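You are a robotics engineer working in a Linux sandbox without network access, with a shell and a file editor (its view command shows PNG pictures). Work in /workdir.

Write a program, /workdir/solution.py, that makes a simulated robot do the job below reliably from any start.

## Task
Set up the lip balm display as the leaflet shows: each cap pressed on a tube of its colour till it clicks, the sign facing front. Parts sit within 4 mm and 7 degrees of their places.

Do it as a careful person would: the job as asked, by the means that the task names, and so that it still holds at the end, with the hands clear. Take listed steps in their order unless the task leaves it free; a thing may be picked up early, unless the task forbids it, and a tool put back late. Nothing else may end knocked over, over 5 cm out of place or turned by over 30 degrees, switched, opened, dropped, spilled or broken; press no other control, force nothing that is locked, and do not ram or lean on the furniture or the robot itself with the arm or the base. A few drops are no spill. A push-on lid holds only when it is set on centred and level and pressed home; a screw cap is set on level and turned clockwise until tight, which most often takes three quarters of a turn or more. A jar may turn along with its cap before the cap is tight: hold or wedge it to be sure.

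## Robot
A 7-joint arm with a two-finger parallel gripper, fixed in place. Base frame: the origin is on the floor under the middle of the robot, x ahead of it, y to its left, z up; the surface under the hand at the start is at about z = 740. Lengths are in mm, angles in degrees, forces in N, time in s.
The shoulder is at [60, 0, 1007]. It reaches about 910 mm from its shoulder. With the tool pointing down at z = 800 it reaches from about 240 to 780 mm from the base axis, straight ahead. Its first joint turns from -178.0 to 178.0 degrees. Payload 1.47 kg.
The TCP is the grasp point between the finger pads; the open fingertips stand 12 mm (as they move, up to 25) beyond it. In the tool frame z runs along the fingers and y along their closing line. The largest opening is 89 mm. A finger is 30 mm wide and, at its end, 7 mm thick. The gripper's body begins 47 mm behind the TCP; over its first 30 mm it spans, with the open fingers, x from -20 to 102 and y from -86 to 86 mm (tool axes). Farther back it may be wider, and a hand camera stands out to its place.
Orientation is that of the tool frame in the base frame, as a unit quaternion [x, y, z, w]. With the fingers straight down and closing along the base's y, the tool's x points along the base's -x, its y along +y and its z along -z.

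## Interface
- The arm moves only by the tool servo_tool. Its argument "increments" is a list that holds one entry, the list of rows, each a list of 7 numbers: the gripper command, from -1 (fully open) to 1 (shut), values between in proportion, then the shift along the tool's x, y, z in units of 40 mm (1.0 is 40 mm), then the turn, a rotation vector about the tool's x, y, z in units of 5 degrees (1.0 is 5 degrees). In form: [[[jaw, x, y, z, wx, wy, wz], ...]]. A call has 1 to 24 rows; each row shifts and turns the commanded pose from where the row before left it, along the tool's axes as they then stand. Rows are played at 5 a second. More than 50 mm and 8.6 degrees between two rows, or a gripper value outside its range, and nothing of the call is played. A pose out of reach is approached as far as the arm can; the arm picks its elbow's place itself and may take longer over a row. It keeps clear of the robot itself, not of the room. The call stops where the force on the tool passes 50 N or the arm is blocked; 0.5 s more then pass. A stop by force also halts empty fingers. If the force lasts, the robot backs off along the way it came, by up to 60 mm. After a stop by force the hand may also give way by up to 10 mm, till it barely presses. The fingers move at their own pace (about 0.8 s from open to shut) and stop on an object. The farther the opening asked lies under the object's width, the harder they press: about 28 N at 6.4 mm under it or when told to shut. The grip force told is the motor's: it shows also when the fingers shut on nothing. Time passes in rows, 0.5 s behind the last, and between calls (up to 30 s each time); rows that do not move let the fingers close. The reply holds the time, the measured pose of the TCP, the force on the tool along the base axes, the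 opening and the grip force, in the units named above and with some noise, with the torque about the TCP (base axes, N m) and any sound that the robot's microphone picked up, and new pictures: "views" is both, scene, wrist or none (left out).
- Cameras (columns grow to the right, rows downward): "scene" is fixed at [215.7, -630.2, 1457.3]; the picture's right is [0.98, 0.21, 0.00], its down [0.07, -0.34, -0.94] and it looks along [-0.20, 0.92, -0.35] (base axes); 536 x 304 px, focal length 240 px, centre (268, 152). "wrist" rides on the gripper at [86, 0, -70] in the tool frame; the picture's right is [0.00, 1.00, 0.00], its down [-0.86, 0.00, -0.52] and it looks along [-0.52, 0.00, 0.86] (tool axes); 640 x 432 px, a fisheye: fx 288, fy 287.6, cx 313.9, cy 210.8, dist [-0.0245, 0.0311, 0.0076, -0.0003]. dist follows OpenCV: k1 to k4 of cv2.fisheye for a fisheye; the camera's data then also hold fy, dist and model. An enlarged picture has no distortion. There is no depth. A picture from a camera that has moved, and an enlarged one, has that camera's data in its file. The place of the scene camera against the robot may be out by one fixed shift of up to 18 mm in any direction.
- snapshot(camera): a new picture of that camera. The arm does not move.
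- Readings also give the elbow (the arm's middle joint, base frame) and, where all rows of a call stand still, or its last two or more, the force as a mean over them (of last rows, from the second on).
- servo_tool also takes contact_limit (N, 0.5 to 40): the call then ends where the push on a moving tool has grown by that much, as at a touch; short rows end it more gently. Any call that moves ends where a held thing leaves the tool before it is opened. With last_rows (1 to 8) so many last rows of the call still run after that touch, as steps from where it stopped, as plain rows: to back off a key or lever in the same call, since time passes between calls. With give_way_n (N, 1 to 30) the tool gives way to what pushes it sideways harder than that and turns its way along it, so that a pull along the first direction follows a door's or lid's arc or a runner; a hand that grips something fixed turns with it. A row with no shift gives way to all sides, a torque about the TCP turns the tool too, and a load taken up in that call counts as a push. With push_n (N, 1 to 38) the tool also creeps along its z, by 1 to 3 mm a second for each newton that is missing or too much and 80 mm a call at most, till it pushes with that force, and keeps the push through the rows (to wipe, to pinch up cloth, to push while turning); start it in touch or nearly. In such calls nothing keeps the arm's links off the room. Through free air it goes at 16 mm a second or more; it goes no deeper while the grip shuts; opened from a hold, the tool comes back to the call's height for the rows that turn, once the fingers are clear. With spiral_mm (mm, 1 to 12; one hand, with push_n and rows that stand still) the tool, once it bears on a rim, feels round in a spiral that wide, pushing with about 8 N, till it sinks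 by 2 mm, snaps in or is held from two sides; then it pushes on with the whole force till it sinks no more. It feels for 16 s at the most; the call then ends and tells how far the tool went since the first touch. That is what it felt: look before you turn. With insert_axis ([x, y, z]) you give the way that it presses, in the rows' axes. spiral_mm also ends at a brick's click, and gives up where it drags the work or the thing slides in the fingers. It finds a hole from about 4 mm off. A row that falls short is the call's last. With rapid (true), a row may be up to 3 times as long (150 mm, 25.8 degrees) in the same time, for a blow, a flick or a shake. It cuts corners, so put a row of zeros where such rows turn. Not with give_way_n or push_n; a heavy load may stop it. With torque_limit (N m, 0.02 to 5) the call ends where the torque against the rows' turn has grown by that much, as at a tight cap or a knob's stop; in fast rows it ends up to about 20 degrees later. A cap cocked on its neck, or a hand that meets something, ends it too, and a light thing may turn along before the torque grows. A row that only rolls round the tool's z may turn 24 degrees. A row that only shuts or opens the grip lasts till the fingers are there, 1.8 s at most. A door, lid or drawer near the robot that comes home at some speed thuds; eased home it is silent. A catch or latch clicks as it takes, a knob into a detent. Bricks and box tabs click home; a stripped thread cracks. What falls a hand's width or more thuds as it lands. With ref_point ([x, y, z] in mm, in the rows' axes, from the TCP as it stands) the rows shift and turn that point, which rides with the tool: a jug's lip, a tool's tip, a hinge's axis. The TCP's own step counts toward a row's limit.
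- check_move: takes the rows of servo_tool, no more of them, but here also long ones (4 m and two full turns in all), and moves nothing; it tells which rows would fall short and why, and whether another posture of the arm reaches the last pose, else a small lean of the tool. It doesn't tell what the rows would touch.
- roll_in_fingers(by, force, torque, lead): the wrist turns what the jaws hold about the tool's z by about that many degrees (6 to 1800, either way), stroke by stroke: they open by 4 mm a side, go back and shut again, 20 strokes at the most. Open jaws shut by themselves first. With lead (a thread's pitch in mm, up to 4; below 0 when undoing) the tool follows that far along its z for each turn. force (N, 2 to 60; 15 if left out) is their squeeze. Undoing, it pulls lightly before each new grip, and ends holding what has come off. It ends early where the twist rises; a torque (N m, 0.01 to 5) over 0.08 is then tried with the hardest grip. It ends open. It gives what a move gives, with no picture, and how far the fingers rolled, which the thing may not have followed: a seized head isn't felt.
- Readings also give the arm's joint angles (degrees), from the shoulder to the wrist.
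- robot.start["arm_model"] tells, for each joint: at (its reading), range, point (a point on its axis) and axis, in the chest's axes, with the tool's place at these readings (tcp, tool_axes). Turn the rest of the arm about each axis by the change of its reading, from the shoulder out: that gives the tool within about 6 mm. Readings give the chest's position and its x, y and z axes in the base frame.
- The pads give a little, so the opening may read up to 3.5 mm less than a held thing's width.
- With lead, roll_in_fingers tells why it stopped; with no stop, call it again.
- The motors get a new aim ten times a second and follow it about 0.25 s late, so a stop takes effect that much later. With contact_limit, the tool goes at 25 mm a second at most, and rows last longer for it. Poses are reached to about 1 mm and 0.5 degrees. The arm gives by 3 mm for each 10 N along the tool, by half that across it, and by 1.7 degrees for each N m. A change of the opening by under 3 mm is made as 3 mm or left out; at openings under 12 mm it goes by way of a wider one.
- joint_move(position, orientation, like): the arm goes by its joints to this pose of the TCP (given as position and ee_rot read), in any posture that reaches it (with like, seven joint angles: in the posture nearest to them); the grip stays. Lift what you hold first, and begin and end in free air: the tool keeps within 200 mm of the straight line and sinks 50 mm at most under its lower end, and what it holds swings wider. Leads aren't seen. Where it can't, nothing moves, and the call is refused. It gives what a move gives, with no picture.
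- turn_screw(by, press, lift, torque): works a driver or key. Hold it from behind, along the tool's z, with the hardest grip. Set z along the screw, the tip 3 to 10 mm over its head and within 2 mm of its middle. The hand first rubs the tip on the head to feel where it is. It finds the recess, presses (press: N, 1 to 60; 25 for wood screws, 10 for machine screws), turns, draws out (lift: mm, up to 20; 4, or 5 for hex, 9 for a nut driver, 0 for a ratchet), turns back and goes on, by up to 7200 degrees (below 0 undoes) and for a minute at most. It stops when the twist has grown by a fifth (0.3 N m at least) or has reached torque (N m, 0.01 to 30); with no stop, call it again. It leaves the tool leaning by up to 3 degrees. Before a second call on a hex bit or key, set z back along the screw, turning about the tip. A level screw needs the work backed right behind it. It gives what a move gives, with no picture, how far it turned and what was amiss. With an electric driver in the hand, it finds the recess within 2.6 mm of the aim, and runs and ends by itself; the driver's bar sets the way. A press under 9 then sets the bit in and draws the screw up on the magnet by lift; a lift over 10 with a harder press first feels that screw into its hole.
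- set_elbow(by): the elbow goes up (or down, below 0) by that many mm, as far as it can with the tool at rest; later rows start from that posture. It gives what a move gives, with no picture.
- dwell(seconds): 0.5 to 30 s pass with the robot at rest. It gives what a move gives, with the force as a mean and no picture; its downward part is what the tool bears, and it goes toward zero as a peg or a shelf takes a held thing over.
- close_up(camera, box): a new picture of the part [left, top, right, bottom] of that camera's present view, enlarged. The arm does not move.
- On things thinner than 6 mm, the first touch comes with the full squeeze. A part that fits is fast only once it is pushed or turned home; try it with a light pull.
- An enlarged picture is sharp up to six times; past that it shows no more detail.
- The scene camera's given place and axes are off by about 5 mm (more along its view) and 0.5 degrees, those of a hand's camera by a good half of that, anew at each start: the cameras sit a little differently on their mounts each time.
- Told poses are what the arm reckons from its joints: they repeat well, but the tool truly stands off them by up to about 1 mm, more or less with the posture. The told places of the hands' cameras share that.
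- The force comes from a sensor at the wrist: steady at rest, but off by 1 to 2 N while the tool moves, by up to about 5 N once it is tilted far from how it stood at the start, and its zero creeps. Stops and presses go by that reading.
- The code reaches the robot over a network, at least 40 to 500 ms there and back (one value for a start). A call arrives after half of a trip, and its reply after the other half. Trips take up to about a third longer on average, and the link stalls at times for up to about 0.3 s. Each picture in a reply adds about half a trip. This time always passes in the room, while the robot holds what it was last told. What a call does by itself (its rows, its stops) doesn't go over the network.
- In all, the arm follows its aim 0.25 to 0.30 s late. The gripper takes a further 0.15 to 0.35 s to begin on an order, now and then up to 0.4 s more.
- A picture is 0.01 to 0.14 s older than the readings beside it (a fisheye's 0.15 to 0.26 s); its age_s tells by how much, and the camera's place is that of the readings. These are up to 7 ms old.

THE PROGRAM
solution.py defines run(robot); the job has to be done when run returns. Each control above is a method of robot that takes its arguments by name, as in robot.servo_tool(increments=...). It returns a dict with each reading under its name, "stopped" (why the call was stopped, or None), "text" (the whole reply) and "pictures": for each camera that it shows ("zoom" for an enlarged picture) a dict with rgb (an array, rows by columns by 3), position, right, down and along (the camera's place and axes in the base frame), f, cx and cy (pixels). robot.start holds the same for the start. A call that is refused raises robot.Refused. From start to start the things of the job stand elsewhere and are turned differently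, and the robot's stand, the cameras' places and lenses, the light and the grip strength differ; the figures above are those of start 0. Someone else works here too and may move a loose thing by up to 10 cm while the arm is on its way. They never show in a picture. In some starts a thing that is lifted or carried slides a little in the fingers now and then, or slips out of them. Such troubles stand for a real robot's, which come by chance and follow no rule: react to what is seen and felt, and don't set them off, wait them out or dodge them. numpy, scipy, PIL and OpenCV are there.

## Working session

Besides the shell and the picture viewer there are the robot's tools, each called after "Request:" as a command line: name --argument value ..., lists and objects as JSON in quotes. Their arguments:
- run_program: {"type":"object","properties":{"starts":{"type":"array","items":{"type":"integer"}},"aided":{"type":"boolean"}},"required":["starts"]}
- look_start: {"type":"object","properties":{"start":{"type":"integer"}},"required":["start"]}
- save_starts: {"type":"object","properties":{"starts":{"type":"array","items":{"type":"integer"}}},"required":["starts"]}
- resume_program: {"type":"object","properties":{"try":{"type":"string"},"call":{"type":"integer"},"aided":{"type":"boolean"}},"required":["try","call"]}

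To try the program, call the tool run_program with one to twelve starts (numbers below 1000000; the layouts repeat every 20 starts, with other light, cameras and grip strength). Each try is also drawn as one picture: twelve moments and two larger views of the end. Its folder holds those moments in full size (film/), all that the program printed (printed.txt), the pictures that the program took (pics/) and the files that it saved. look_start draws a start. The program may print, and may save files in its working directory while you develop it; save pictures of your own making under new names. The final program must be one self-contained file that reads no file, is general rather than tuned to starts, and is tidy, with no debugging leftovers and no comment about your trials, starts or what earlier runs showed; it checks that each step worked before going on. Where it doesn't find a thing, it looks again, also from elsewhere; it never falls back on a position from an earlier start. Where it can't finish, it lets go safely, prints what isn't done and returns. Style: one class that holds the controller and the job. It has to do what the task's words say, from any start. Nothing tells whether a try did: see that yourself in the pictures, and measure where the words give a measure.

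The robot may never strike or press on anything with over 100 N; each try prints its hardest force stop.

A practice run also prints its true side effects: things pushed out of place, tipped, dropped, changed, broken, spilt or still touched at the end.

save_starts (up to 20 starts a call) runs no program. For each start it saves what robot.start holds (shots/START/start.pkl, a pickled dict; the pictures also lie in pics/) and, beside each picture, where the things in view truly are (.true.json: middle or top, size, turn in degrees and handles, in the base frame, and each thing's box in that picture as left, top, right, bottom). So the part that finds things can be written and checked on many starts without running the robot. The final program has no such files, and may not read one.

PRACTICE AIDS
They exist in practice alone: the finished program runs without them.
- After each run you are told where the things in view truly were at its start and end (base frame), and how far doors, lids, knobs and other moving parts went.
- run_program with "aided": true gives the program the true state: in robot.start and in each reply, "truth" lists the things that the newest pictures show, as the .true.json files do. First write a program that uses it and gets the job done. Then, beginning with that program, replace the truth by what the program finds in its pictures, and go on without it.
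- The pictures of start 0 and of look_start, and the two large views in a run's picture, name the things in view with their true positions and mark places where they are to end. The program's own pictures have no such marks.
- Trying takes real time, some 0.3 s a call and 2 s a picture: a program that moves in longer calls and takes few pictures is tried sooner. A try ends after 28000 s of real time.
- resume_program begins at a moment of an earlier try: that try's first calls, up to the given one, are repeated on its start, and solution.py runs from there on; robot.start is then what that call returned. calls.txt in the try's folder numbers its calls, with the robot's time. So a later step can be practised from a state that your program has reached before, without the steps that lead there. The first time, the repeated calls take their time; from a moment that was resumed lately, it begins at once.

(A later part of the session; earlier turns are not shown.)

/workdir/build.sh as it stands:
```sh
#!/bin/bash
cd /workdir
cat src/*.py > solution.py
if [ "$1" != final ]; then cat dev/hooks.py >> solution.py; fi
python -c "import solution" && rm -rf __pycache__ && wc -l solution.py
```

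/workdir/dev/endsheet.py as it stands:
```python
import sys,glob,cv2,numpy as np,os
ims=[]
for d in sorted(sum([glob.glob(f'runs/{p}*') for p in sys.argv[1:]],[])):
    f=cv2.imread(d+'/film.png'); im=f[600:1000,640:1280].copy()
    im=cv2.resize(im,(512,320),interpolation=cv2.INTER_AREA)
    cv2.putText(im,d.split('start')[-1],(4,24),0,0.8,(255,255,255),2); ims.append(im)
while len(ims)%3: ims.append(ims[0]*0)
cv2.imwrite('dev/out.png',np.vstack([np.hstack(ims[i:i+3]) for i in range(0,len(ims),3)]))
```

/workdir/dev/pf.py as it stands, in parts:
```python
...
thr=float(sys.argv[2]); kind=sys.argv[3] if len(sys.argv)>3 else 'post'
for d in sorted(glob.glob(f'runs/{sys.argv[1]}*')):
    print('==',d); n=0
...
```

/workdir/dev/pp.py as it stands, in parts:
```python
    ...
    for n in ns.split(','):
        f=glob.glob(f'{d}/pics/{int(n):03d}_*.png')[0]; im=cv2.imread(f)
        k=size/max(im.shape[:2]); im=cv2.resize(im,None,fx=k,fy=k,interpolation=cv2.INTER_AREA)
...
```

Request:
run_program --starts '[143,144,145,146,147,148,149,150,151,152]'

```text
start 143: the program ran to its end; ended at 735 s after 374 calls; force stops 0; side effects: none; picture: runs/074_start143/film.png
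truly, at the start (base frame, mm): display stand middle [481.0, 425.0, 766.0], turned -28.0 degrees; mint lip balm middle [279.0, 496.0, 776.0], turned -83.0 degrees; rose lip balm middle [217.0, 468.0, 776.0], turned -58.0 degrees; honey lip balm middle [257.0, 560.0, 776.0], turned -33.0 degrees; mint lip balm middle [260.0, 450.0, 776.0], turned -8.0 degrees; rose lip balm middle [299.0, 541.0, 776.0], turned 17.0 degrees; honey lip balm middle [237.0, 514.0, 776.0], turned 42.0 degrees; sign post middle [664.0, 341.0, 806.0], turned -59.0 degrees; sign post middle [695.0, 290.0, 806.0], turned -149.0 degrees; display sign middle [711.0, 334.0, 781.0], turned -59.0 degrees; balm cap middle [462.0, 203.0, 757.0], turned 133.0 degrees; balm cap middle [566.0, 238.0, 757.0], turned 133.0 degrees; balm cap middle [530.0, 203.0, 757.0], turned 133.0 degrees; balm cap middle [513.0, 271.0, 757.0], turned 45.0 degrees; balm cap middle [498.0, 237.0, 757.0], turned 133.0 degrees; balm cap middle [493.0, 169.0, 757.0], turned 133.0 degrees
truly, at the end (base frame, mm): display stand middle [481.0, 425.0, 766.0], turned -28.0 degrees; mint lip balm middle [420.0, 407.0, 781.0], turned -82.0 degrees; rose lip balm middle [482.0, 427.0, 803.0], turned -131.0 degrees; mint lip balm middle [442.0, 448.0, 803.0], turned 60.0 degrees; rose lip balm middle [460.0, 385.0, 781.0], turned 73.0 degrees; honey lip balm middle [522.0, 406.0, 803.0], turned 25.0 degrees; sign post middle [444.0, 501.0, 825.0], turned -28.0 degrees; sign post middle [565.0, 437.0, 825.0], turned 152.0 degrees; display sign middle [503.0, 470.0, 875.0], turned -28.0 degrees; balm cap middle [442.0, 448.0, 830.0], turned 172.0 degrees; balm cap middle [460.0, 385.0, 808.0], turned 169.0 degrees; balm cap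 middle [499.0, 364.0, 808.0], turned 170.0 degrees; balm cap middle [420.0, 407.0, 808.0], turned 142.0 degrees; balm cap middle [482.0, 427.0, 830.0], turned 75.0 degrees; balm cap middle [522.0, 406.0, 830.0], turned 114.0 degrees; leaflet middle [670.0, 649.0, 873.0], turned -54.0 degrees
mint cap of the front row: the cap is not in its place
The display is set up.

start 144: the program ran to its end; ended at 713 s after 383 calls; force stops 0; side effects: none; picture: runs/074_start144/film.png
truly, at the start (base frame, mm): display stand middle [459.0, 263.0, 766.0], turned 52.0 degrees; mint lip balm middle [354.0, 425.0, 776.0], turned -99.0 degrees; rose lip balm middle [286.0, 415.0, 776.0], turned -74.0 degrees; honey lip balm middle [349.0, 493.0, 776.0], turned -49.0 degrees; mint lip balm middle [322.0, 386.0, 776.0], turned -24.0 degrees; rose lip balm middle [385.0, 464.0, 776.0], turned 1.0 degrees; honey lip balm middle [318.0, 454.0, 776.0], turned 26.0 degrees; sign post middle [669.0, 212.0, 806.0], turned -56.0 degrees; sign post middle [702.0, 163.0, 806.0], turned -146.0 degrees; display sign middle [716.0, 208.0, 781.0], turned -56.0 degrees; balm cap middle [492.0, 58.0, 757.0], turned 148.0 degrees; balm cap middle [584.0, 119.0, 757.0], turned 148.0 degrees; balm cap middle [557.0, 76.0, 757.0], turned 148.0 degrees; balm cap middle [536.0, 158.0, 757.0], turned 115.0 degrees; balm cap middle [509.0, 123.0, 757.0], turned 138.0 degrees; balm cap middle [531.0, 34.0, 757.0], turned 148.0 degrees
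truly, at the end (base frame, mm): display stand middle [459.0, 263.0, 766.0], turned 52.0 degrees; mint lip balm middle [466.0, 200.0, 781.0], turned 163.0 degrees; rose lip balm middle [457.0, 265.0, 803.0], turned -99.0 degrees; honey lip balm middle [522.0, 271.0, 781.0], turned -137.0 degrees; mint lip balm middle [430.0, 230.0, 803.0], turned 44.0 degrees; honey lip balm middle [485.0, 300.0, 803.0], turned -42.0 degrees; sign post middle [377.0, 240.0, 824.0], turned 52.0 degrees; sign post middle [461.0, 348.0, 824.0], turned -127.0 degrees; display sign middle [419.0, 294.0, 875.0], turned 52.0 degrees; balm cap middle [430.0, 230.0, 830.0], turned 178.0 degrees; balm cap middle [494.0, 236.0, 808.0], turned 103.0 degrees; balm cap middle [522.0, 271.0, 808.0], turned 103.0 degrees; balm cap middle [466.0, 200.0, 808.0], turned -127.0 degrees; balm cap middle [457.0, 265.0, 830.0], turned -137.0 degrees; balm cap middle [485.0, 300.0, 830.0], turned -178.0 degrees; pouring block middle [336.0, 440.0, 750.0], turned -39.0 degrees
sign: the sign is not in its rack
sign: a move fell short (stopped in row 2: the held thing left the tool; the commanded pose is now the measured one)
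The display is set up.

start 145: the program ran to its end; ended at 651 s after 363 calls; force stops 0; side effects: none; picture: runs/074_start145/film.png
truly, at the start (base frame, mm): display stand middle [474.0, 286.0, 766.0], turned 64.0 degrees; mint lip balm middle [380.0, 439.0, 776.0], turned -120.0 degrees; rose lip balm middle [314.0, 454.0, 776.0], turned -95.0 degrees; mint lip balm middle [337.0, 414.0, 776.0], turned -45.0 degrees; rose lip balm middle [423.0, 464.0, 776.0], turned -20.0 degrees; honey lip balm middle [357.0, 479.0, 776.0], turned 5.0 degrees; sign post middle [679.0, 248.0, 806.0], turned -44.0 degrees; sign post middle [723.0, 206.0, 806.0], turned -134.0 degrees; display sign middle [726.0, 253.0, 781.0], turned -44.0 degrees; balm cap middle [618.0, 89.0, 757.0], turned 122.0 degrees; balm cap middle [594.0, 128.0, 757.0], turned 122.0 degrees; balm cap middle [538.0, 111.0, 757.0], turned -65.0 degrees; pouring block middle [369.0, 459.0, 750.0], turned -60.0 degrees; pale rail middle [163.0, 537.0, 747.0], turned -40.0 degrees; oat soap middle [247.0, 622.0, 753.0], turned -53.0 degrees
truly, at the end (base frame, mm): display stand middle [474.0, 286.0, 766.0], turned 64.0 degrees; mint lip balm middle [495.0, 226.0, 781.0], turned 154.0 degrees; rose lip balm middle [472.0, 287.0, 803.0], turned -102.0 degrees; honey lip balm middle [534.0, 307.0, 781.0], turned -159.0 degrees; mint lip balm middle [453.0, 247.0, 803.0], turned -131.0 degrees; rose lip balm middle [514.0, 266.0, 781.0], turned -141.0 degrees; honey lip balm middle [492.0, 328.0, 803.0], turned -67.0 degrees; sign post middle [399.0, 247.0, 824.0], turned 64.0 degrees; sign post middle [459.0, 369.0, 825.0], turned -116.0 degrees; display sign middle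 [429.0, 308.0, 875.0], turned 64.0 degrees; balm cap middle [453.0, 247.0, 830.0], turned 161.0 degrees; balm cap middle [514.0, 266.0, 808.0], turned 87.0 degrees; balm cap middle [534.0, 307.0, 808.0], turned 87.0 degrees; balm cap middle [495.0, 226.0, 808.0], turned 83.0 degrees; balm cap middle [472.0, 287.0, 830.0], turned 61.0 degrees; balm cap middle [492.0, 328.0, 830.0], turned 160.0 degrees
The display is set up.

start 146: the program ran to its end; ended at 791 s after 391 calls; force stops 0; side effects: none; picture: runs/074_start146/film.png
truly, at the start (base frame, mm): display stand middle [354.0, -92.0, 766.0], turned -177.0 degrees; mint lip balm middle [366.0, 87.0, 776.0], turned -142.0 degrees; rose lip balm middle [310.0, 126.0, 776.0], turned -117.0 degrees; honey lip balm middle [410.0, 140.0, 776.0], turned -92.0 degrees; mint lip balm middle [317.0, 80.0, 776.0], turned -67.0 degrees; rose lip balm middle [416.0, 94.0, 776.0], turned -42.0 degrees; honey lip balm middle [360.0, 133.0, 776.0], turned -17.0 degrees; sign post middle [485.0, -270.0, 806.0], turned -87.0 degrees; sign post middle [489.0, -330.0, 806.0], turned -177.0 degrees; display sign middle [523.0, -298.0, 781.0], turned -87.0 degrees; balm cap middle [289.0, -220.0, 757.0], turned 74.0 degrees; balm cap middle [372.0, -292.0, 757.0], turned 74.0 degrees; balm cap middle [324.0, -278.0, 757.0], turned 74.0 degrees; balm cap middle [385.0, -248.0, 757.0], turned 74.0 degrees; balm cap middle [355.0, -223.0, 757.0], turned -73.0 degrees; balm cap middle [276.0, -264.0, 757.0], turned 74.0 degrees
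truly, at the end (base frame, mm): display stand middle [354.0, -92.0, 766.0], turned -177.0 degrees; mint lip balm middle [396.0, -45.0, 781.0], turned 116.0 degrees; rose lip balm middle [354.0, -94.0, 803.0], turned -153.0 degrees; honey lip balm middle [307.0, -50.0, 781.0], turned 157.0 degrees; mint lip balm middle [399.0, -92.0, 803.0], turned -168.0 degrees; honey lip balm middle [310.0, -97.0, 803.0], turned -28.0 degrees; sign post middle [425.0, -138.0, 824.0], turned -177.0 degrees; sign post middle [289.0, -146.0, 824.0], turned 3.0 degrees; display sign middle [357.0, -143.0, 875.0], turned -177.0 degrees; balm cap middle [399.0, -92.0, 830.0], turned 111.0 degrees; balm cap middle [352.0, -47.0, 808.0], turned 32.0 degrees; balm cap middle [307.0, -50.0, 808.0], turned 36.0 degrees; balm cap middle [396.0, -45.0, 808.0], turned 66.0 degrees; balm cap middle [354.0, -94.0, 830.0], turned -35.0 degrees; balm cap middle [310.0, -97.0, 830.0], turned 115.0 degrees; cap board middle [331.0, -256.0, 746.0], turned -106.0 degrees
The display is set up.

start 147: the program ran to its end; ended at 817 s after 376 calls; force stops 0; side effects: none; picture: runs/074_start147/film.png
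truly, at the start (base frame, mm): display stand middle [437.0, -236.0, 766.0], turned 8.0 degrees; mint lip balm middle [311.0, -90.0, 776.0], turned -161.0 degrees; rose lip balm middle [270.0, -35.0, 776.0], turned -136.0 degrees; honey lip balm middle [369.0, -54.0, 776.0], turned -111.0 degrees; mint lip balm middle [262.0, -80.0, 776.0], turned -86.0 degrees; rose lip balm middle [360.0, -99.0, 776.0], turned -61.0 degrees; honey lip balm middle [319.0, -45.0, 776.0], turned -36.0 degrees; sign post middle [475.0, -411.0, 806.0], turned -87.0 degrees; sign post middle [478.0, -470.0, 806.0], turned -177.0 degrees; display sign middle [513.0, -439.0, 781.0], turned -87.0 degrees; balm cap middle [262.0, -346.0, 757.0], turned 106.0 degrees; balm cap middle [354.0, -405.0, 757.0], turned 94.0 degrees; balm cap middle [304.0, -409.0, 757.0], turned 94.0 degrees; balm cap middle [351.0, -360.0, 757.0], turned 94.0 degrees; balm cap middle [301.0, -363.0, 757.0], turned 94.0 degrees; balm cap middle [254.0, -412.0, 757.0], turned 94.0 degrees
truly, at the end (base frame, mm): display stand middle [437.0, -236.0, 766.0], turned 8.0 degrees; mint lip balm middle [399.0, -287.0, 781.0], turned 133.0 degrees; rose lip balm middle [437.0, -234.0, 803.0], turned -143.0 degrees; honey lip balm middle [488.0, -275.0, 781.0], turned -179.0 degrees; mint lip balm middle [393.0, -241.0, 803.0], turned -31.0 degrees; rose lip balm middle [444.0, -281.0, 781.0], turned -66.0 degrees; honey lip balm middle [482.0, -228.0, 803.0], turned 48.0 degrees; sign post middle [363.0, -197.0, 824.0], turned 8.0 degrees; sign post middle [498.0, -177.0, 824.0], turned -172.0 degrees; display sign middle [430.0, -187.0, 875.0], turned 9.0 degrees; balm cap middle [393.0, -241.0, 830.0], turned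 173.0 degrees; balm cap middle [444.0, -281.0, 808.0], turned 60.0 degrees; balm cap middle [488.0, -275.0, 808.0], turned 67.0 degrees; balm cap middle [399.0, -287.0, 808.0], turned 48.0 degrees; balm cap middle [437.0, -234.0, 830.0], turned 138.0 degrees; balm cap middle [482.0, -228.0, 830.0], turned 151.0 degrees
The display is set up.

start 148: the program ran to its end; ended at 1534 s after 709 calls; force stops 0; side effects: none; picture: runs/074_start148/film.png
truly, at the start (base frame, mm): display stand middle [420.0, 242.0, 766.0], turned -108.0 degrees; mint lip balm middle [307.0, 390.0, 776.0], turned -79.0 degrees; rose lip balm middle [247.0, 358.0, 776.0], turned -54.0 degrees; honey lip balm middle [279.0, 452.0, 776.0], turned -29.0 degrees; mint lip balm middle [290.0, 343.0, 776.0], turned -4.0 degrees; rose lip balm middle [323.0, 438.0, 776.0], turned 21.0 degrees; honey lip balm middle [263.0, 405.0, 776.0], turned 46.0 degrees; sign post middle [620.0, 205.0, 806.0], turned -46.0 degrees; sign post middle [661.0, 162.0, 806.0], turned -136.0 degrees; display sign middle [667.0, 209.0, 781.0], turned -46.0 degrees; balm cap middle [477.0, 82.0, 757.0], turned 138.0 degrees; balm cap middle [578.0, 126.0, 757.0], turned 138.0 degrees; balm cap middle [544.0, 89.0, 757.0], turned 138.0 degrees; balm cap middle [544.0, 157.0, 757.0], turned 138.0 degrees; balm cap middle [510.0, 120.0, 757.0], turned 138.0 degrees; balm cap middle [511.0, 52.0, 757.0], turned 138.0 degrees
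truly, at the end (base frame, mm): display stand middle [420.0, 241.0, 766.0], turned -107.0 degrees; mint lip balm middle [390.0, 297.0, 781.0], turned -162.0 degrees; rose lip balm middle [422.0, 241.0, 803.0], turned -56.0 degrees; honey lip balm middle [364.0, 211.0, 781.0], turned -114.0 degrees; mint lip balm middle [435.0, 284.0, 803.0], turned 54.0 degrees; honey lip balm middle [408.0, 198.0, 803.0], turned 120.0 degrees; sign post middle [488.0, 291.0, 825.0], turned -107.0 degrees; sign post middle [447.0, 162.0, 824.0], turned 73.0 degrees; display sign middle [467.0, 226.0, 875.0], turned -107.0 degrees; balm cap middle [435.0, 284.0, 830.0], turned 173.0 degrees; balm cap middle [377.0, 254.0, 808.0], turned 175.0 degrees; balm cap middle [364.0, 211.0, 808.0], turned 115.0 degrees; balm cap middle [390.0, 297.0, 808.0], turned 162.0 degrees; balm cap middle [422.0, 241.0, 830.0], turned -176.0 degrees; balm cap middle [408.0, 198.0, 830.0], turned -167.0 degrees; cap board middle [527.0, 104.0, 746.0], turned -42.0 degrees
rose tube of the front row: the tube won't go in
rose tube of the front row: the tube won't go in
The display is set up.

start 149: the program ran to its end; ended at 673 s after 356 calls; force stops 0; side effects: none; picture: runs/074_start149/film.png
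truly, at the start (base frame, mm): display stand middle [498.0, 237.0, 766.0], turned 60.0 degrees; mint lip balm middle [334.0, 361.0, 776.0], turned -113.0 degrees; rose lip balm middle [266.0, 368.0, 776.0], turned -88.0 degrees; honey lip balm middle [347.0, 428.0, 776.0], turned -63.0 degrees; mint lip balm middle [294.0, 331.0, 776.0], turned -38.0 degrees; rose lip balm middle [374.0, 391.0, 776.0], turned -13.0 degrees; honey lip balm middle [307.0, 398.0, 776.0], turned 12.0 degrees; sign post middle [685.0, 136.0, 806.0], turned -47.0 degrees; sign post middle [726.0, 92.0, 806.0], turned -137.0 degrees; display sign middle [732.0, 139.0, 781.0], turned -47.0 degrees; balm cap middle [509.0, 17.0, 757.0], turned 129.0 degrees; balm cap middle [616.0, 44.0, 757.0], turned 129.0 degrees; balm cap middle [577.0, 13.0, 757.0], turned 129.0 degrees; balm cap middle [587.0, 80.0, 757.0], turned 129.0 degrees; balm cap middle [548.0, 48.0, 757.0], turned 129.0 degrees; balm cap middle [538.0, -19.0, 757.0], turned 129.0 degrees
truly, at the end (base frame, mm): display stand middle [498.0, 237.0, 766.0], turned 60.0 degrees; mint lip balm middle [514.0, 175.0, 781.0], turned 167.0 degrees; rose lip balm middle [496.0, 238.0, 803.0], turned -124.0 degrees; honey lip balm middle [560.0, 253.0, 781.0], turned 28.0 degrees; mint lip balm middle [474.0, 199.0, 803.0], turned -137.0 degrees; honey lip balm middle [519.0, 276.0, 803.0], turned -76.0 degrees; sign post middle [421.0, 203.0, 824.0], turned 60.0 degrees; sign post middle [489.0, 320.0, 824.0], turned -120.0 degrees; display sign middle [455.0, 261.0, 875.0], turned 60.0 degrees; balm cap middle [474.0, 199.0, 830.0], turned 173.0 degrees; balm cap middle [537.0, 214.0, 808.0], turned 127.0 degrees; balm cap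 middle [560.0, 253.0, 808.0], turned 107.0 degrees; balm cap middle [514.0, 175.0, 808.0], turned 121.0 degrees; balm cap middle [496.0, 238.0, 830.0], turned 165.0 degrees; balm cap middle [519.0, 276.0, 830.0], turned -174.0 degrees; pouring block middle [320.0, 379.0, 750.0], turned -53.0 degrees
The display is set up.

start 150: the program ran to its end; ended at 670 s after 349 calls; force stops 0; side effects: none; picture: runs/074_start150/film.png
truly, at the start (base frame, mm): display stand middle [358.0, 246.0, 766.0], turned 81.0 degrees; mint lip balm middle [297.0, 467.0, 776.0], turned -91.0 degrees; rose lip balm middle [232.0, 447.0, 776.0], turned -66.0 degrees; honey lip balm middle [283.0, 534.0, 776.0], turned -41.0 degrees; mint lip balm middle [272.0, 424.0, 776.0], turned -16.0 degrees; rose lip balm middle [322.0, 510.0, 776.0], turned 9.0 degrees; honey lip balm middle [257.0, 490.0, 776.0], turned 34.0 degrees; sign post middle [640.0, 245.0, 806.0], turned -44.0 degrees; sign post middle [684.0, 204.0, 806.0], turned -134.0 degrees; display sign middle [687.0, 251.0, 781.0], turned -44.0 degrees; balm cap middle [502.0, 65.0, 757.0], turned 110.0 degrees; pouring block middle [277.0, 479.0, 750.0], turned -31.0 degrees; pale rail middle [92.0, 537.0, 747.0], turned -40.0 degrees; oat soap middle [177.0, 622.0, 753.0], turned -53.0 degrees; dark rail middle [-28.0, 672.0, 747.0], turned -45.0 degrees
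truly, at the end (base frame, mm): display stand middle [358.0, 246.0, 766.0], turned 81.0 degrees; mint lip balm middle [396.0, 195.0, 781.0], turned -163.0 degrees; rose lip balm middle [356.0, 247.0, 803.0], turned -75.0 degrees; honey lip balm middle [409.0, 284.0, 781.0], turned -118.0 degrees; mint lip balm middle [349.0, 202.0, 803.0], turned -124.0 degrees; rose lip balm middle [403.0, 239.0, 781.0], turned -118.0 degrees; honey lip balm middle [363.0, 291.0, 803.0], turned -53.0 degrees; sign post middle [299.0, 187.0, 824.0], turned 81.0 degrees; sign post middle [319.0, 321.0, 824.0], turned -98.0 degrees; display sign middle [309.0, 253.0, 875.0], turned 81.0 degrees; balm cap middle [349.0, 202.0, 830.0], turned -113.0 degrees; balm cap middle [403.0, 239.0, 808.0], turned 93.0 degrees; balm cap middle [409.0, 284.0, 808.0], turned 95.0 degrees; balm cap middle [396.0, 195.0, 808.0], turned 129.0 degrees; balm cap middle [356.0, 247.0, 830.0], turned 169.0 degrees; balm cap middle [363.0, 291.0, 830.0], turned 170.0 degrees
The display is set up.

start 151: the program ran to its end; ended at 663 s after 355 calls; force stops 0; side effects: none; picture: runs/074_start151/film.png
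truly, at the start (base frame, mm): display stand middle [483.0, -173.0, 766.0], turned 104.0 degrees; mint lip balm middle [368.0, -19.0, 776.0], turned -146.0 degrees; rose lip balm middle [315.0, 23.0, 776.0], turned -121.0 degrees; honey lip balm middle [415.0, 30.0, 776.0], turned -96.0 degrees; mint lip balm middle [318.0, -23.0, 776.0], turned -71.0 degrees; rose lip balm middle [418.0, -16.0, 776.0], turned -46.0 degrees; honey lip balm middle [365.0, 27.0, 776.0], turned -21.0 degrees; sign post middle [558.0, -376.0, 806.0], turned -91.0 degrees; sign post middle [557.0, -436.0, 806.0], turned 179.0 degrees; display sign middle [594.0, -406.0, 781.0], turned -91.0 degrees; balm cap middle [285.0, -388.0, 757.0], turned 29.0 degrees; balm cap middle [399.0, -385.0, 757.0], turned 108.0 degrees; balm cap middle [351.0, -401.0, 757.0], turned 108.0 degrees; balm cap middle [385.0, -342.0, 757.0], turned 108.0 degrees; balm cap middle [337.0, -357.0, 757.0], turned 108.0 degrees; balm cap middle [303.0, -416.0, 757.0], turned 108.0 degrees
truly, at the end (base frame, mm): display stand middle [483.0, -173.0, 766.0], turned 104.0 degrees; mint lip balm middle [537.0, -205.0, 781.0], turned -132.0 degrees; rose lip balm middle [481.0, -173.0, 803.0], turned 178.0 degrees; honey lip balm middle [515.0, -118.0, 781.0], turned -82.0 degrees; mint lip balm middle [492.0, -217.0, 803.0], turned -15.0 degrees; honey lip balm middle [470.0, -130.0, 803.0], turned -176.0 degrees; sign post middle [451.0, -250.0, 825.0], turned 104.0 degrees; sign post middle [418.0, -119.0, 824.0], turned -76.0 degrees; display sign middle [435.0, -184.0, 875.0], turned 104.0 degrees; balm cap middle [492.0, -217.0, 830.0], turned 22.0 degrees; balm cap middle [527.0, -162.0, 808.0], turned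 171.0 degrees; balm cap middle [515.0, -118.0, 808.0], turned 172.0 degrees; balm cap middle [537.0, -205.0, 808.0], turned 172.0 degrees; balm cap middle [481.0, -173.0, 830.0], turned 96.0 degrees; balm cap middle [470.0, -130.0, 830.0], turned 112.0 degrees; pouring block middle [366.0, 4.0, 750.0], turned -86.0 degrees
The display is set up.

start 152: the program ran to its end; ended at 748 s after 361 calls; force stops 0; side effects: none; picture: runs/074_start152/film.png
truly, at the start (base frame, mm): display stand middle [400.0, 279.0, 766.0], turned -173.0 degrees; mint lip balm middle [304.0, 463.0, 776.0], turned -116.0 degrees; rose lip balm middle [237.0, 474.0, 776.0], turned -91.0 degrees; honey lip balm middle [320.0, 529.0, 776.0], turned -66.0 degrees; mint lip balm middle [263.0, 436.0, 776.0], turned -41.0 degrees; rose lip balm middle [346.0, 491.0, 776.0], turned -16.0 degrees; honey lip balm middle [279.0, 502.0, 776.0], turned 9.0 degrees; sign post middle [593.0, 340.0, 806.0], turned -50.0 degrees; sign post middle [632.0, 294.0, 806.0], turned -140.0 degrees; display sign middle [640.0, 340.0, 781.0], turned -50.0 degrees; balm cap middle [476.0, 118.0, 757.0], turned 127.0 degrees; balm cap middle [583.0, 141.0, 757.0], turned 127.0 degrees; balm cap middle [543.0, 111.0, 757.0], turned 127.0 degrees; balm cap middle [556.0, 178.0, 757.0], turned 127.0 degrees; balm cap middle [516.0, 148.0, 757.0], turned 127.0 degrees; balm cap middle [503.0, 81.0, 757.0], turned 127.0 degrees
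truly, at the end (base frame, mm): display stand middle [400.0, 279.0, 766.0], turned -173.0 degrees; mint lip balm middle [440.0, 329.0, 781.0], turned -81.0 degrees; rose lip balm middle [400.0, 278.0, 803.0], turned -117.0 degrees; honey lip balm middle [350.0, 319.0, 781.0], turned -37.0 degrees; mint lip balm middle [445.0, 283.0, 803.0], turned -121.0 degrees; honey lip balm middle [356.0, 272.0, 803.0], turned -82.0 degrees; sign post middle [474.0, 237.0, 824.0], turned -173.0 degrees; sign post middle [338.0, 222.0, 824.0], turned 7.0 degrees; display sign middle [406.0, 230.0, 875.0], turned -173.0 degrees; balm cap middle [445.0, 283.0, 830.0], turned 133.0 degrees; balm cap middle [395.0, 324.0, 808.0], turned -145.0 degrees; balm cap middle [350.0, 319.0, 808.0], turned -143.0 degrees; balm cap middle [440.0, 329.0, 808.0], turned -153.0 degrees; balm cap middle [400.0, 278.0, 830.0], turned 122.0 degrees; balm cap middle [356.0, 272.0, 830.0], turned 136.0 degrees; cap board middle [529.0, 130.0, 746.0], turned -53.0 degrees
The display is set up.
```

```bash
cd /workdir && python dev/endsheet.py 074 && ls runs/074_start148/pics | wc -l && head -20 runs/074_start148/calls.txt
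```

```text
272
1 0.3 s snapshot
2 6.4 s servo_tool
3 12.3 s servo_tool
4 13.9 s servo_tool
5 18.7 s joint_move
6 20.9 s servo_tool
7 21.5 s snapshot
8 26.4 s servo_tool
9 27.0 s snapshot
10 34.8 s servo_tool
11 35.4 s close_up
12 39.1 s servo_tool
13 40.8 s servo_tool
14 41.4 s close_up
15 43.0 s servo_tool
16 47.3 s servo_tool
17 48.8 s servo_tool
18 49.3 s close_up
19 50.9 s servo_tool
20 55.2 s servo_tool
```

View /workdir/dev/out.png

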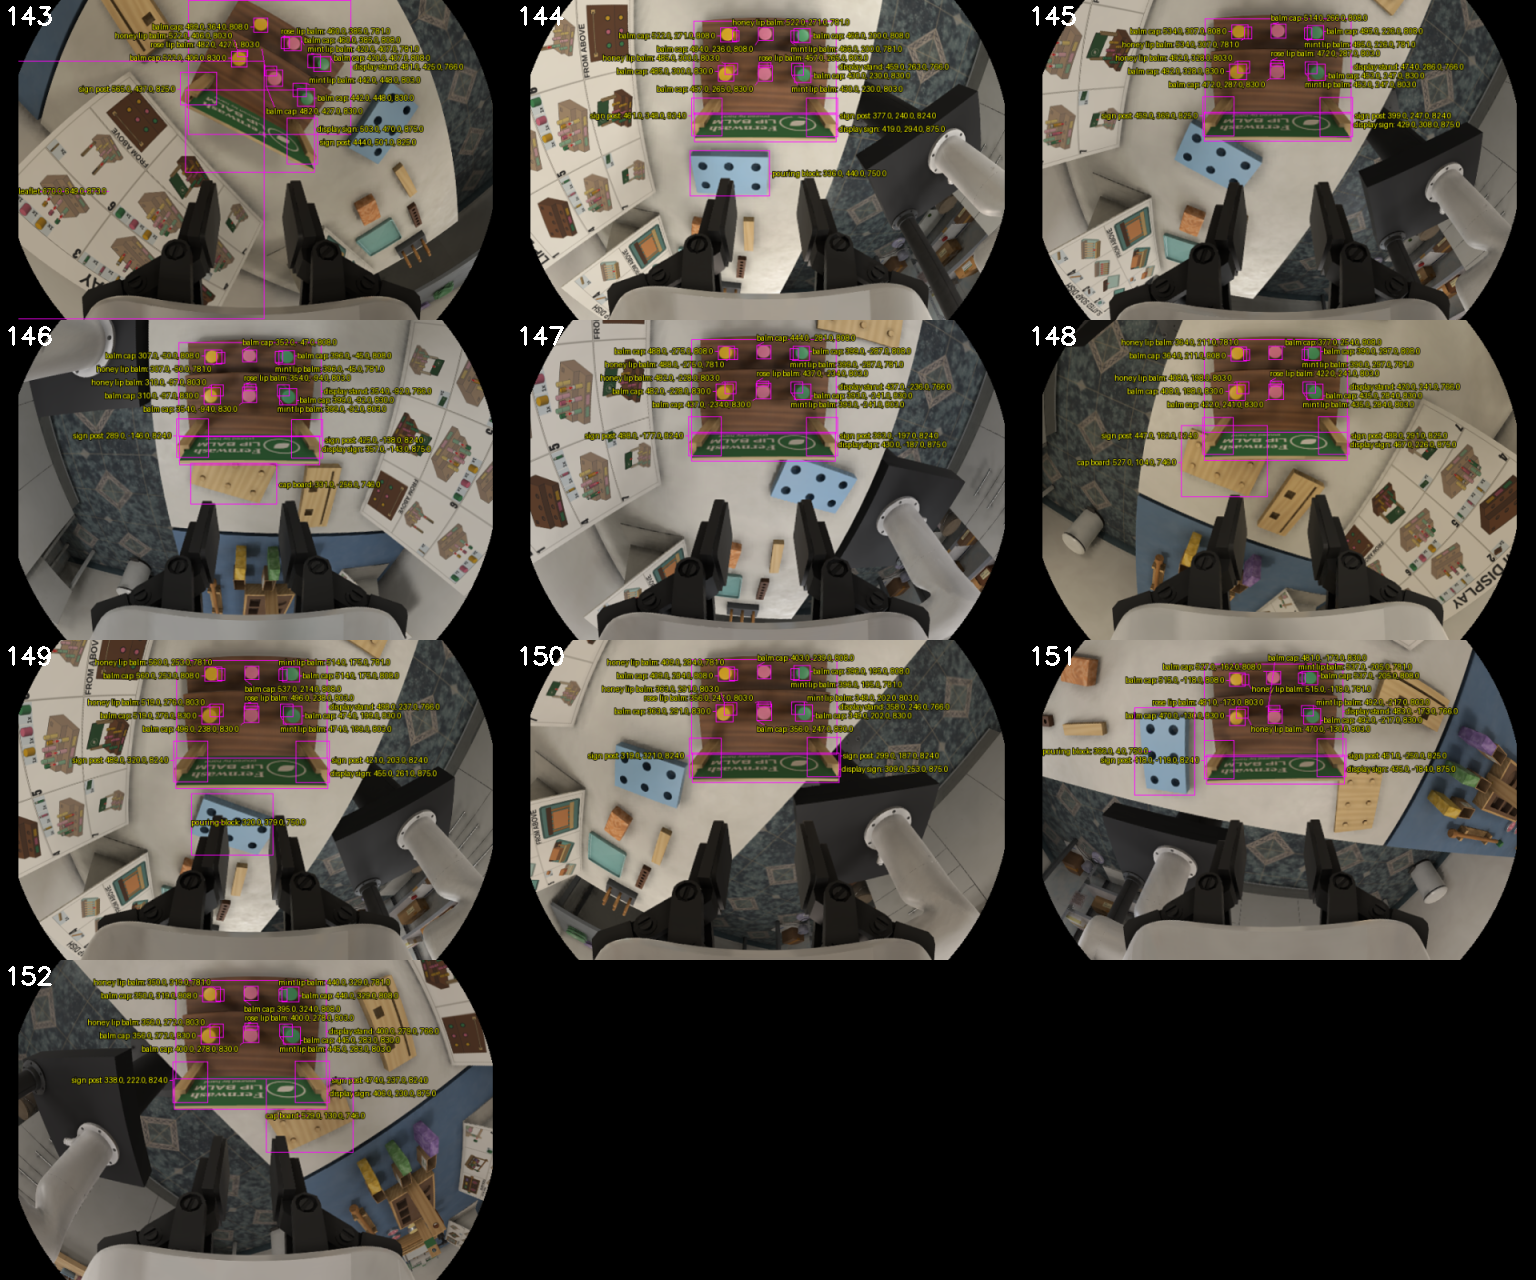

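```bash
cd /workdir && awk '{print $1,$2,$4}' runs/074_start148/calls.txt | sed -n 150,520p | tr '\n' ';' | sed 's/servo_tool/s/g' | head -c 5000; echo; ls runs/074_start148/pics | tr '\n' ' ' | head -c 5000
```

```text
150 353.4 close_up;151 357.7 s;152 358.2 close_up;153 360.3 s;154 362.6 s;155 364.7 s;156 366.4 s;157 368.3 s;158 372.6 s;159 373.1 close_up;160 375.1 s;161 380.2 s;162 382.3 s;163 384.4 s;164 385.0 close_up;165 386.9 s;166 389.2 s;167 391.1 s;168 395.7 s;169 397.6 s;170 399.9 s;171 401.9 s;172 404.6 s;173 405.2 close_up;174 408.3 s;175 408.8 close_up;176 411.0 s;177 413.9 s;178 416.0 s;179 418.3 s;180 420.0 s;181 423.6 s;182 425.3 s;183 425.8 close_up;184 427.8 s;185 433.5 s;186 435.6 s;187 438.1 s;188 438.6 close_up;189 441.1 s;190 443.4 s;191 443.9 close_up;192 446.9 s;193 447.5 close_up;194 449.5 s;195 452.4 s;196 454.4 s;197 456.6 s;198 458.3 s;199 462.4 s;200 464.5 s;201 465.0 close_up;202 467.0 s;203 471.5 s;204 472.9 s;205 474.8 s;206 476.3 s;207 478.1 s;208 479.6 s;209 481.5 s;210 483.1 s;211 484.9 s;212 486.4 s;213 488.3 s;214 489.8 s;215 491.7 s;216 493.2 s;217 495.1 s;218 496.6 s;219 498.5 s;220 499.9 s;221 501.8 s;222 503.3 s;223 505.0 s;224 506.5 s;225 508.5 s;226 509.9 s;227 511.6 s;228 513.1 s;229 514.9 s;230 516.4 s;231 518.2 s;232 519.6 s;233 521.4 s;234 522.9 s;235 524.6 s;236 526.1 s;237 527.9 s;238 529.4 s;239 531.2 s;240 532.7 s;241 534.6 s;242 536.1 s;243 537.9 s;244 539.3 s;245 541.1 s;246 542.6 s;247 544.6 s;248 546.0 s;249 547.8 s;250 549.3 s;251 551.1 s;252 552.6 s;253 554.5 s;254 555.9 s;255 557.6 s;256 559.1 s;257 560.9 s;258 562.4 s;259 564.2 s;260 566.3 s;261 567.7 s;262 568.2 close_up;263 570.1 s;264 572.4 s;265 573.9 s;266 575.7 s;267 577.2 s;268 579.0 s;269 580.5 s;270 582.4 s;271 583.9 s;272 585.8 s;273 587.3 s;274 589.1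 s;275 590.5 s;276 592.4 s;277 594.0 s;278 595.8 s;279 597.4 s;280 599.3 s;281 600.8 s;282 602.6 s;283 604.0 s;284 605.8 s;285 607.2 s;286 609.1 s;287 610.6 s;288 612.5 s;289 614.0 s;290 615.8 s;291 617.2 s;292 619.1 s;293 620.6 s;294 622.4 s;295 623.9 s;296 625.8 s;297 627.2 s;298 629.1 s;299 630.6 s;300 632.4 s;301 633.8 s;302 635.6 s;303 637.1 s;304 639.0 s;305 640.5 s;306 642.4 s;307 643.8 s;308 645.7 s;309 647.1 s;310 649.0 s;311 650.5 s;312 652.4 s;313 653.9 s;314 655.7 s;315 657.2 s;316 659.0 s;317 660.5 s;318 662.4 s;319 663.8 s;320 665.7 s;321 667.6 s;322 669.0 s;323 672.1 s;324 674.6 s;325 676.9 joint_move;326 679.1 s;327 679.6 snapshot;328 684.1 s;329 688.7 s;330 689.2 close_up;331 691.1 s;332 694.6 s;333 696.1 s;334 698.0 s;335 699.5 s;336 701.3 s;337 702.8 s;338 704.5 s;339 705.9 s;340 707.8 s;341 709.3 s;342 711.2 s;343 712.6 s;344 714.5 s;345 716.1 s;346 717.8 s;347 719.3 s;348 721.0 s;349 722.5 s;350 724.3 s;351 725.7 s;352 727.6 s;353 729.1 s;354 730.9 s;355 732.3 s;356 734.1 s;357 735.7 s;358 737.6 s;359 739.1 s;360 740.9 s;361 742.4 s;362 744.2 s;363 745.7 s;364 747.7 s;365 749.2 s;366 750.9 s;367 752.3 s;368 754.2 s;369 755.6 s;370 757.4 s;371 758.9 s;372 760.7 s;373 762.1 s;374 764.1 s;375 765.5 s;376 767.6 s;377 769.0 s;378 770.9 s;379 772.3 s;380 774.2 s;381 775.6 s;382 777.6 s;383 779.1 s;384 780.9 s;385 782.4 s;386 784.4 s;387 785.9 s;388 787.7 s;389 789.6 s;390 791.2 s;391 791.7 close_up;392 793.7 s;393 797.6 s;394 799.1 s;395 801.0 s;396 802.5 s;397 804.4 s;398 805.8 s;399 807.7 s;400 809.2 s;401 811.0 s;402 812.5 s;403 814.2 s;404 815.6 s;405 817.4 s;406 818.8 s;407 820.7 s;408 822.1 s;409 824.0 s;410 825.4 s;411 827.3 s;412 828.7 s;413 830.5 s;414 832.0 s;415 833.8 s;416 835.3 s;417 837.0 s;418 838.5 s;419 840.3 s;420 841.8 s;421 843.6 s;422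 845.1 s;423 847.1 s;424 848.6 s;425 850.4 s;426 852.0 s;427 854.0 s;428 855.5 s;429 857.3 s;430 858.9 s;431 860.6 s;432 862.1 s;433 864.1 s;434 865.5 s;435 867.4 s;436 868.9 s;437 870.6 s;438 872.1 s;439 873.9 s;440 875.3 s;441 877.0 s;442 878.5 s;443 880.5 s;444 881.9 s;445 883.8 s;446 885.3 s;447 887.1 s;448 888.6 s;449 890.5 s;450 892.6 s;451 894.1 s;452 897.2 s;453 899.5 s;454 901.8 joint_move;455 904.1 s;456 904.6 snapshot;457 911.3 s;458 911.8 snapshot;459 917.8 s;460 918.4 snapshot;461 923.4 s;462 929.3 s;463 931.4 s;464 934.7 s;465 936.8 s;466 938.8 s;467 940.6 s;468 944.7 s;469 945.3 close_up;470 948.2 s;471 951.8 joint_move;472 954.0 s;473 954.6 snapshot;474 956.5 close_up;475 957.5 close_up;476 958.4 close_up;477 960.6 close_up;478 963.2 close_up;479 970.5 s;480 971.1 snapshot;481 971.9 close_up;482 972.8 close_up;483 973.8 close_up;484 974.9 close_up;485 976.0 close_up;486 988.1 s;487 988.6 snapshot;488 989.4 close_up;489 990.4 close_up;490 991.4 close_up;491 992.3 close_up;492 993.3 close_up;493 1003.5 s;494 1006.4 joint_move;495 1008.6 s;496 1009.1 snapshot;497 1009.9 close_up;498 1010.8 close_up;499 1011.6 close_up;500 1012.6 close_up;501 1018.9 s;502 1019.4 snapshot;503 1025.5 s;504 1026.0 snapshot;505 1032.4 s;506 1033.0 close_up;507 1037.5 s;508 1038.1 close_up;509 1040.4 s;510 1043.7 s;511 1046.0 s;512 1047.7 s;513 1050.1 s;514 1054.8 s;515 1060.7 s;516 1062.7 s;517 1065.3 s;518 1067.4 s;519 1069.5 s;520 1071.6 s;
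000_scene.json 000_scene.png 000_wrist.json 000_wrist.png 001_wrist.json 001_wrist.png 010_wrist.json 010_wrist.png 013_wrist.json 013_wrist.png 016_zoom.json 016_zoom.png 020_zoom.json 020_zoom.png 025_zoom.json 025_zoom.png 030_zoom.json 030_zoom.png 035_wrist.json 035_wrist.png 036_zoom.json 036_zoom.png 037_zoom.json 037_zoom.png 038_zoom.json 038_zoom.png 039_zoom.json 039_zoom.png 040_zoom.json 040_zoom.png 042_zoom.json 042_zoom.png 043_zoom.json 043_zoom.png 044_zoom.json 044_zoom.png 046_zoom.json 046_zoom.png 049_wrist.json 049_wrist.png 050_zoom.json 050_zoom.png 051_zoom.json 051_zoom.png 052_zoom.json 052_zoom.png 054_zoom.json 054_zoom.png 055_zoom.json 055_zoom.png 056_zoom.json 056_zoom.png 057_zoom.json 057_zoom.png 058_zoom.json 058_zoom.png 060_zoom.json 060_zoom.png 063_wrist.json 063_wrist.png 064_zoom.json 064_zoom.png 065_zoom.json 065_zoom.png 066_zoom.json 066_zoom.png 067_zoom.json 067_zoom.png 070_zoom.json 070_zoom.png 072_zoom.json 072_zoom.png 081_zoom.json 081_zoom.png 087_zoom.json 087_zoom.png 091_zoom.json 091_zoom.png 093_zoom.json 093_zoom.png 102_zoom.json 102_zoom.png 108_zoom.json 108_zoom.png 111_zoom.json 111_zoom.png 114_zoom.json 114_zoom.png 122_zoom.json 122_zoom.png 128_zoom.json 128_zoom.png 131_zoom.json 131_zoom.png 134_zoom.json 134_zoom.png 142_zoom.json 142_zoom.png 148_zoom.json 148_zoom.png 158_zoom.json 158_zoom.png 160_zoom.json 160_zoom.png 168_zoom.json 168_zoom.png 174_zoom.json 174_zoom.png 184_zoom.json 184_zoom.png 186_zoom.json 186_zoom.png 194_zoom.json 194_zoom.png 200_zoom.json 200_zoom.png 210_zoom.json 210_zoom.png 212_zoom.json 212_zoom.png 220_zoom.json 220_zoom.png 226_zoom.json 226_zoom.png 229_zoom.json 229_zoom.png 231_zoom.json 231_zoom.png 240_zoom.json 240_zoom.png 305_zoom.json 305_zoom.png 373_wrist.json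 373_wrist.png 377_zoom.json 377_zoom.png 440_zoom.json 440_zoom.png 508_wrist.json 508_wrist.png 510_wrist.json 510_wrist.png 512_wrist.json 512_wrist.png 522_zoom.json 522_zoom.png 526_wrist.json 526_wrist.png 527_zoom.json 527_zoom.png 528_zoom.json 528_zoom.png 529_zoom.json 529_zoom.png 530_zoom.json 530_zoom.png 531_zoom.json 531_zoom.png 533_wrist.json 533_wrist.png 534_zoom.json 534_zoom.png 535_zoom.json 535_zoom.png 536_zoom.json 536_zoom.png 537_zoom.json 537_zoom.png 538_zoom.json 538_zoom.png 540_wrist.json 540_wrist.png 541_zoom.json 541_zoom.png 542_zoom.json 542_zoom.png 544_zoom.json 544_zoom.png 545_zoom.json 545_zoom.png 546_zoom.json 546_zoom.png 550_wrist.json 550_wrist.png 551_zoom.json 551_zoom.png 552_zoom.json 552_zoom.png 553_zoom.json 553_zoom.png 554_zoom.json 554_zoom.png 556_wrist.json 556_wrist.png 558_wrist.json 558_wrist.png 560_zoom.json 560_zoom.png 562_zoom.json 562_zoom.png 578_wrist.json 578_wrist.png 580_wrist.json 580_wrist.png 582_zoom.json 582_zoom.png 585_zoom.json 585_zoom.png 602_zoom.json 602_zoom.png 604_zoom.json 604_zoom.png 613_zoom.json 613_zoom.png 618_zoom.json 618_zoom.png 621_zoom.json 621_zoom.png 623_zoom.json 623_zoom.png 631_zoom.json 631_zoom.png 637_zoom.json 637_zoom.png 640_zoom.json 640_zoom.png 642_zoom.json 642_zoom.png 650_zoom.json 650_zoom.png 655_zoom.json 655_zoom.png 665_zoom.json 665_zoom.png 667_zoom.json 667_zoom.png 675_zoom.json 675_zoom.png 680_zoom.json 680_zoom.png 689_zoom.json 689_zoom.png 691_zoom.json 691_zoom.png 700_zoom.json 700_zoom.png 705_zoom.json 705_zoom.png 714_zoom.json 714_zoom.png 716_zoom.json 716_zoom.png 723_zoom.json 723_zoom.png 730_zoom.json 730_zoom.png 732_zoom.json 732_zoom.png 734_zoom.json 734_zoom.png 741_zoom.json 741_zoom.png 750_zoom.json 750_zoom.png 752_zoom.json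 752_zoom.png 755_zoom.json 755_zoom.png 763_zoom.json 763_zoom.png 770_zoom.json 770_zoom.png 
```

```bash
cd /workdir && cat > dev/sheet.py <<'F'
import sys,glob,cv2,numpy as np
d=glob.glob(f'runs/{sys.argv[1]}')[0]; ims=[]; size=int(sys.argv[3]) if len(sys.argv)>3 else 400
for n in sys.argv[2].split(','):
    f=glob.glob(f'{d}/pics/{int(n):03d}_*.png')[0]; im=cv2.imread(f); s=size/max(im.shape[:2])
    im=cv2.resize(im,None,fx=s,fy=s,interpolation=cv2.INTER_AREA); o=np.zeros((size,size,3),np.uint8); o[:im.shape[0],:im.shape[1]]=im[:size,:size]
    cv2.putText(o,n,(4,24),0,0.8,(255,255,255),2); ims.append(o)
k=min(len(ims),max(1500//size,1))
while len(ims)%k: ims.append(ims[0]*0)
cv2.imwrite('dev/out.png',np.vstack([np.hstack(ims[i:i+k]) for i in range(0,len(ims),k)]))
F
python dev/sheet.py 074_start148 220,229,231,240,305,377,440,522 375
```

```text
(no output)
```

View /workdir/dev/out.png

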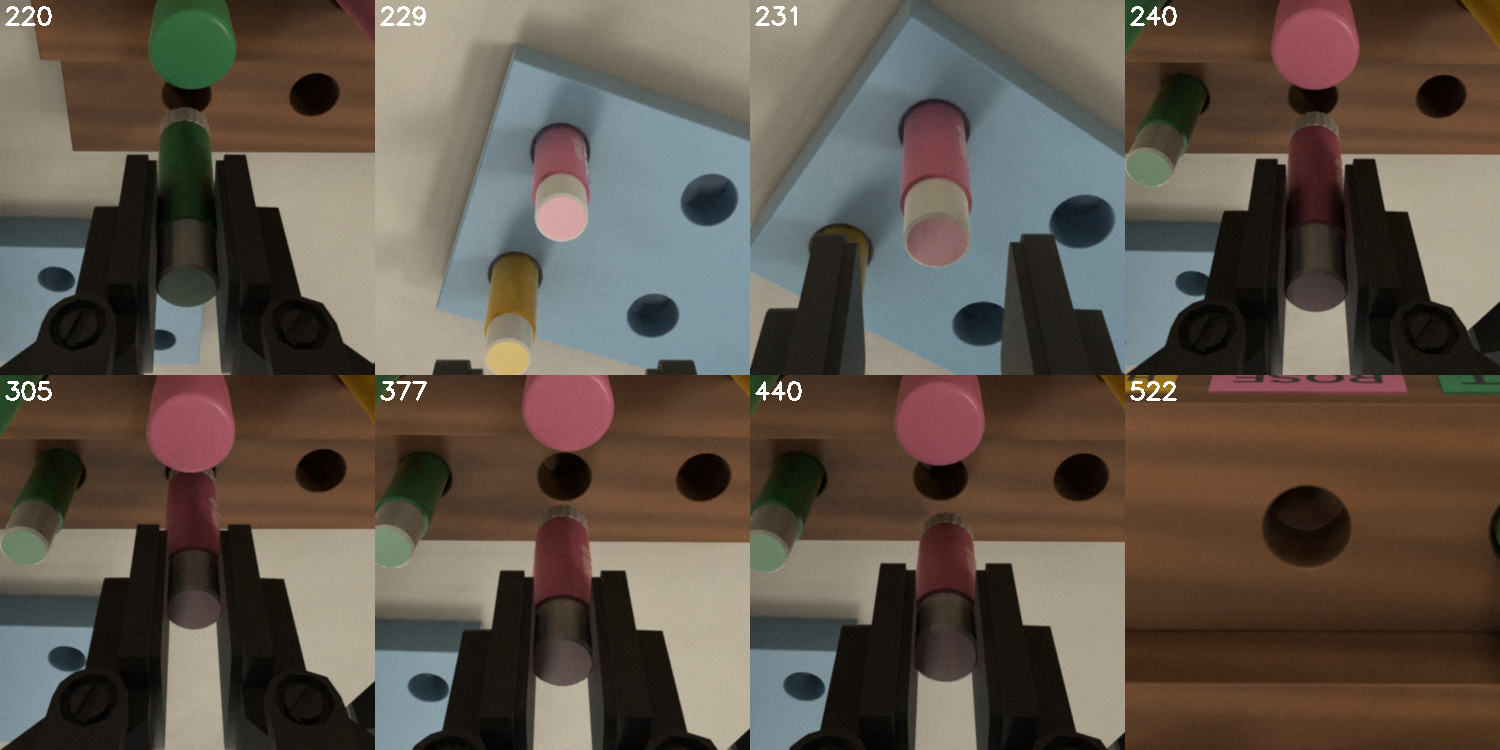

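```bash
cd /workdir && ./build.sh
```

```text
2024 solution.py
```

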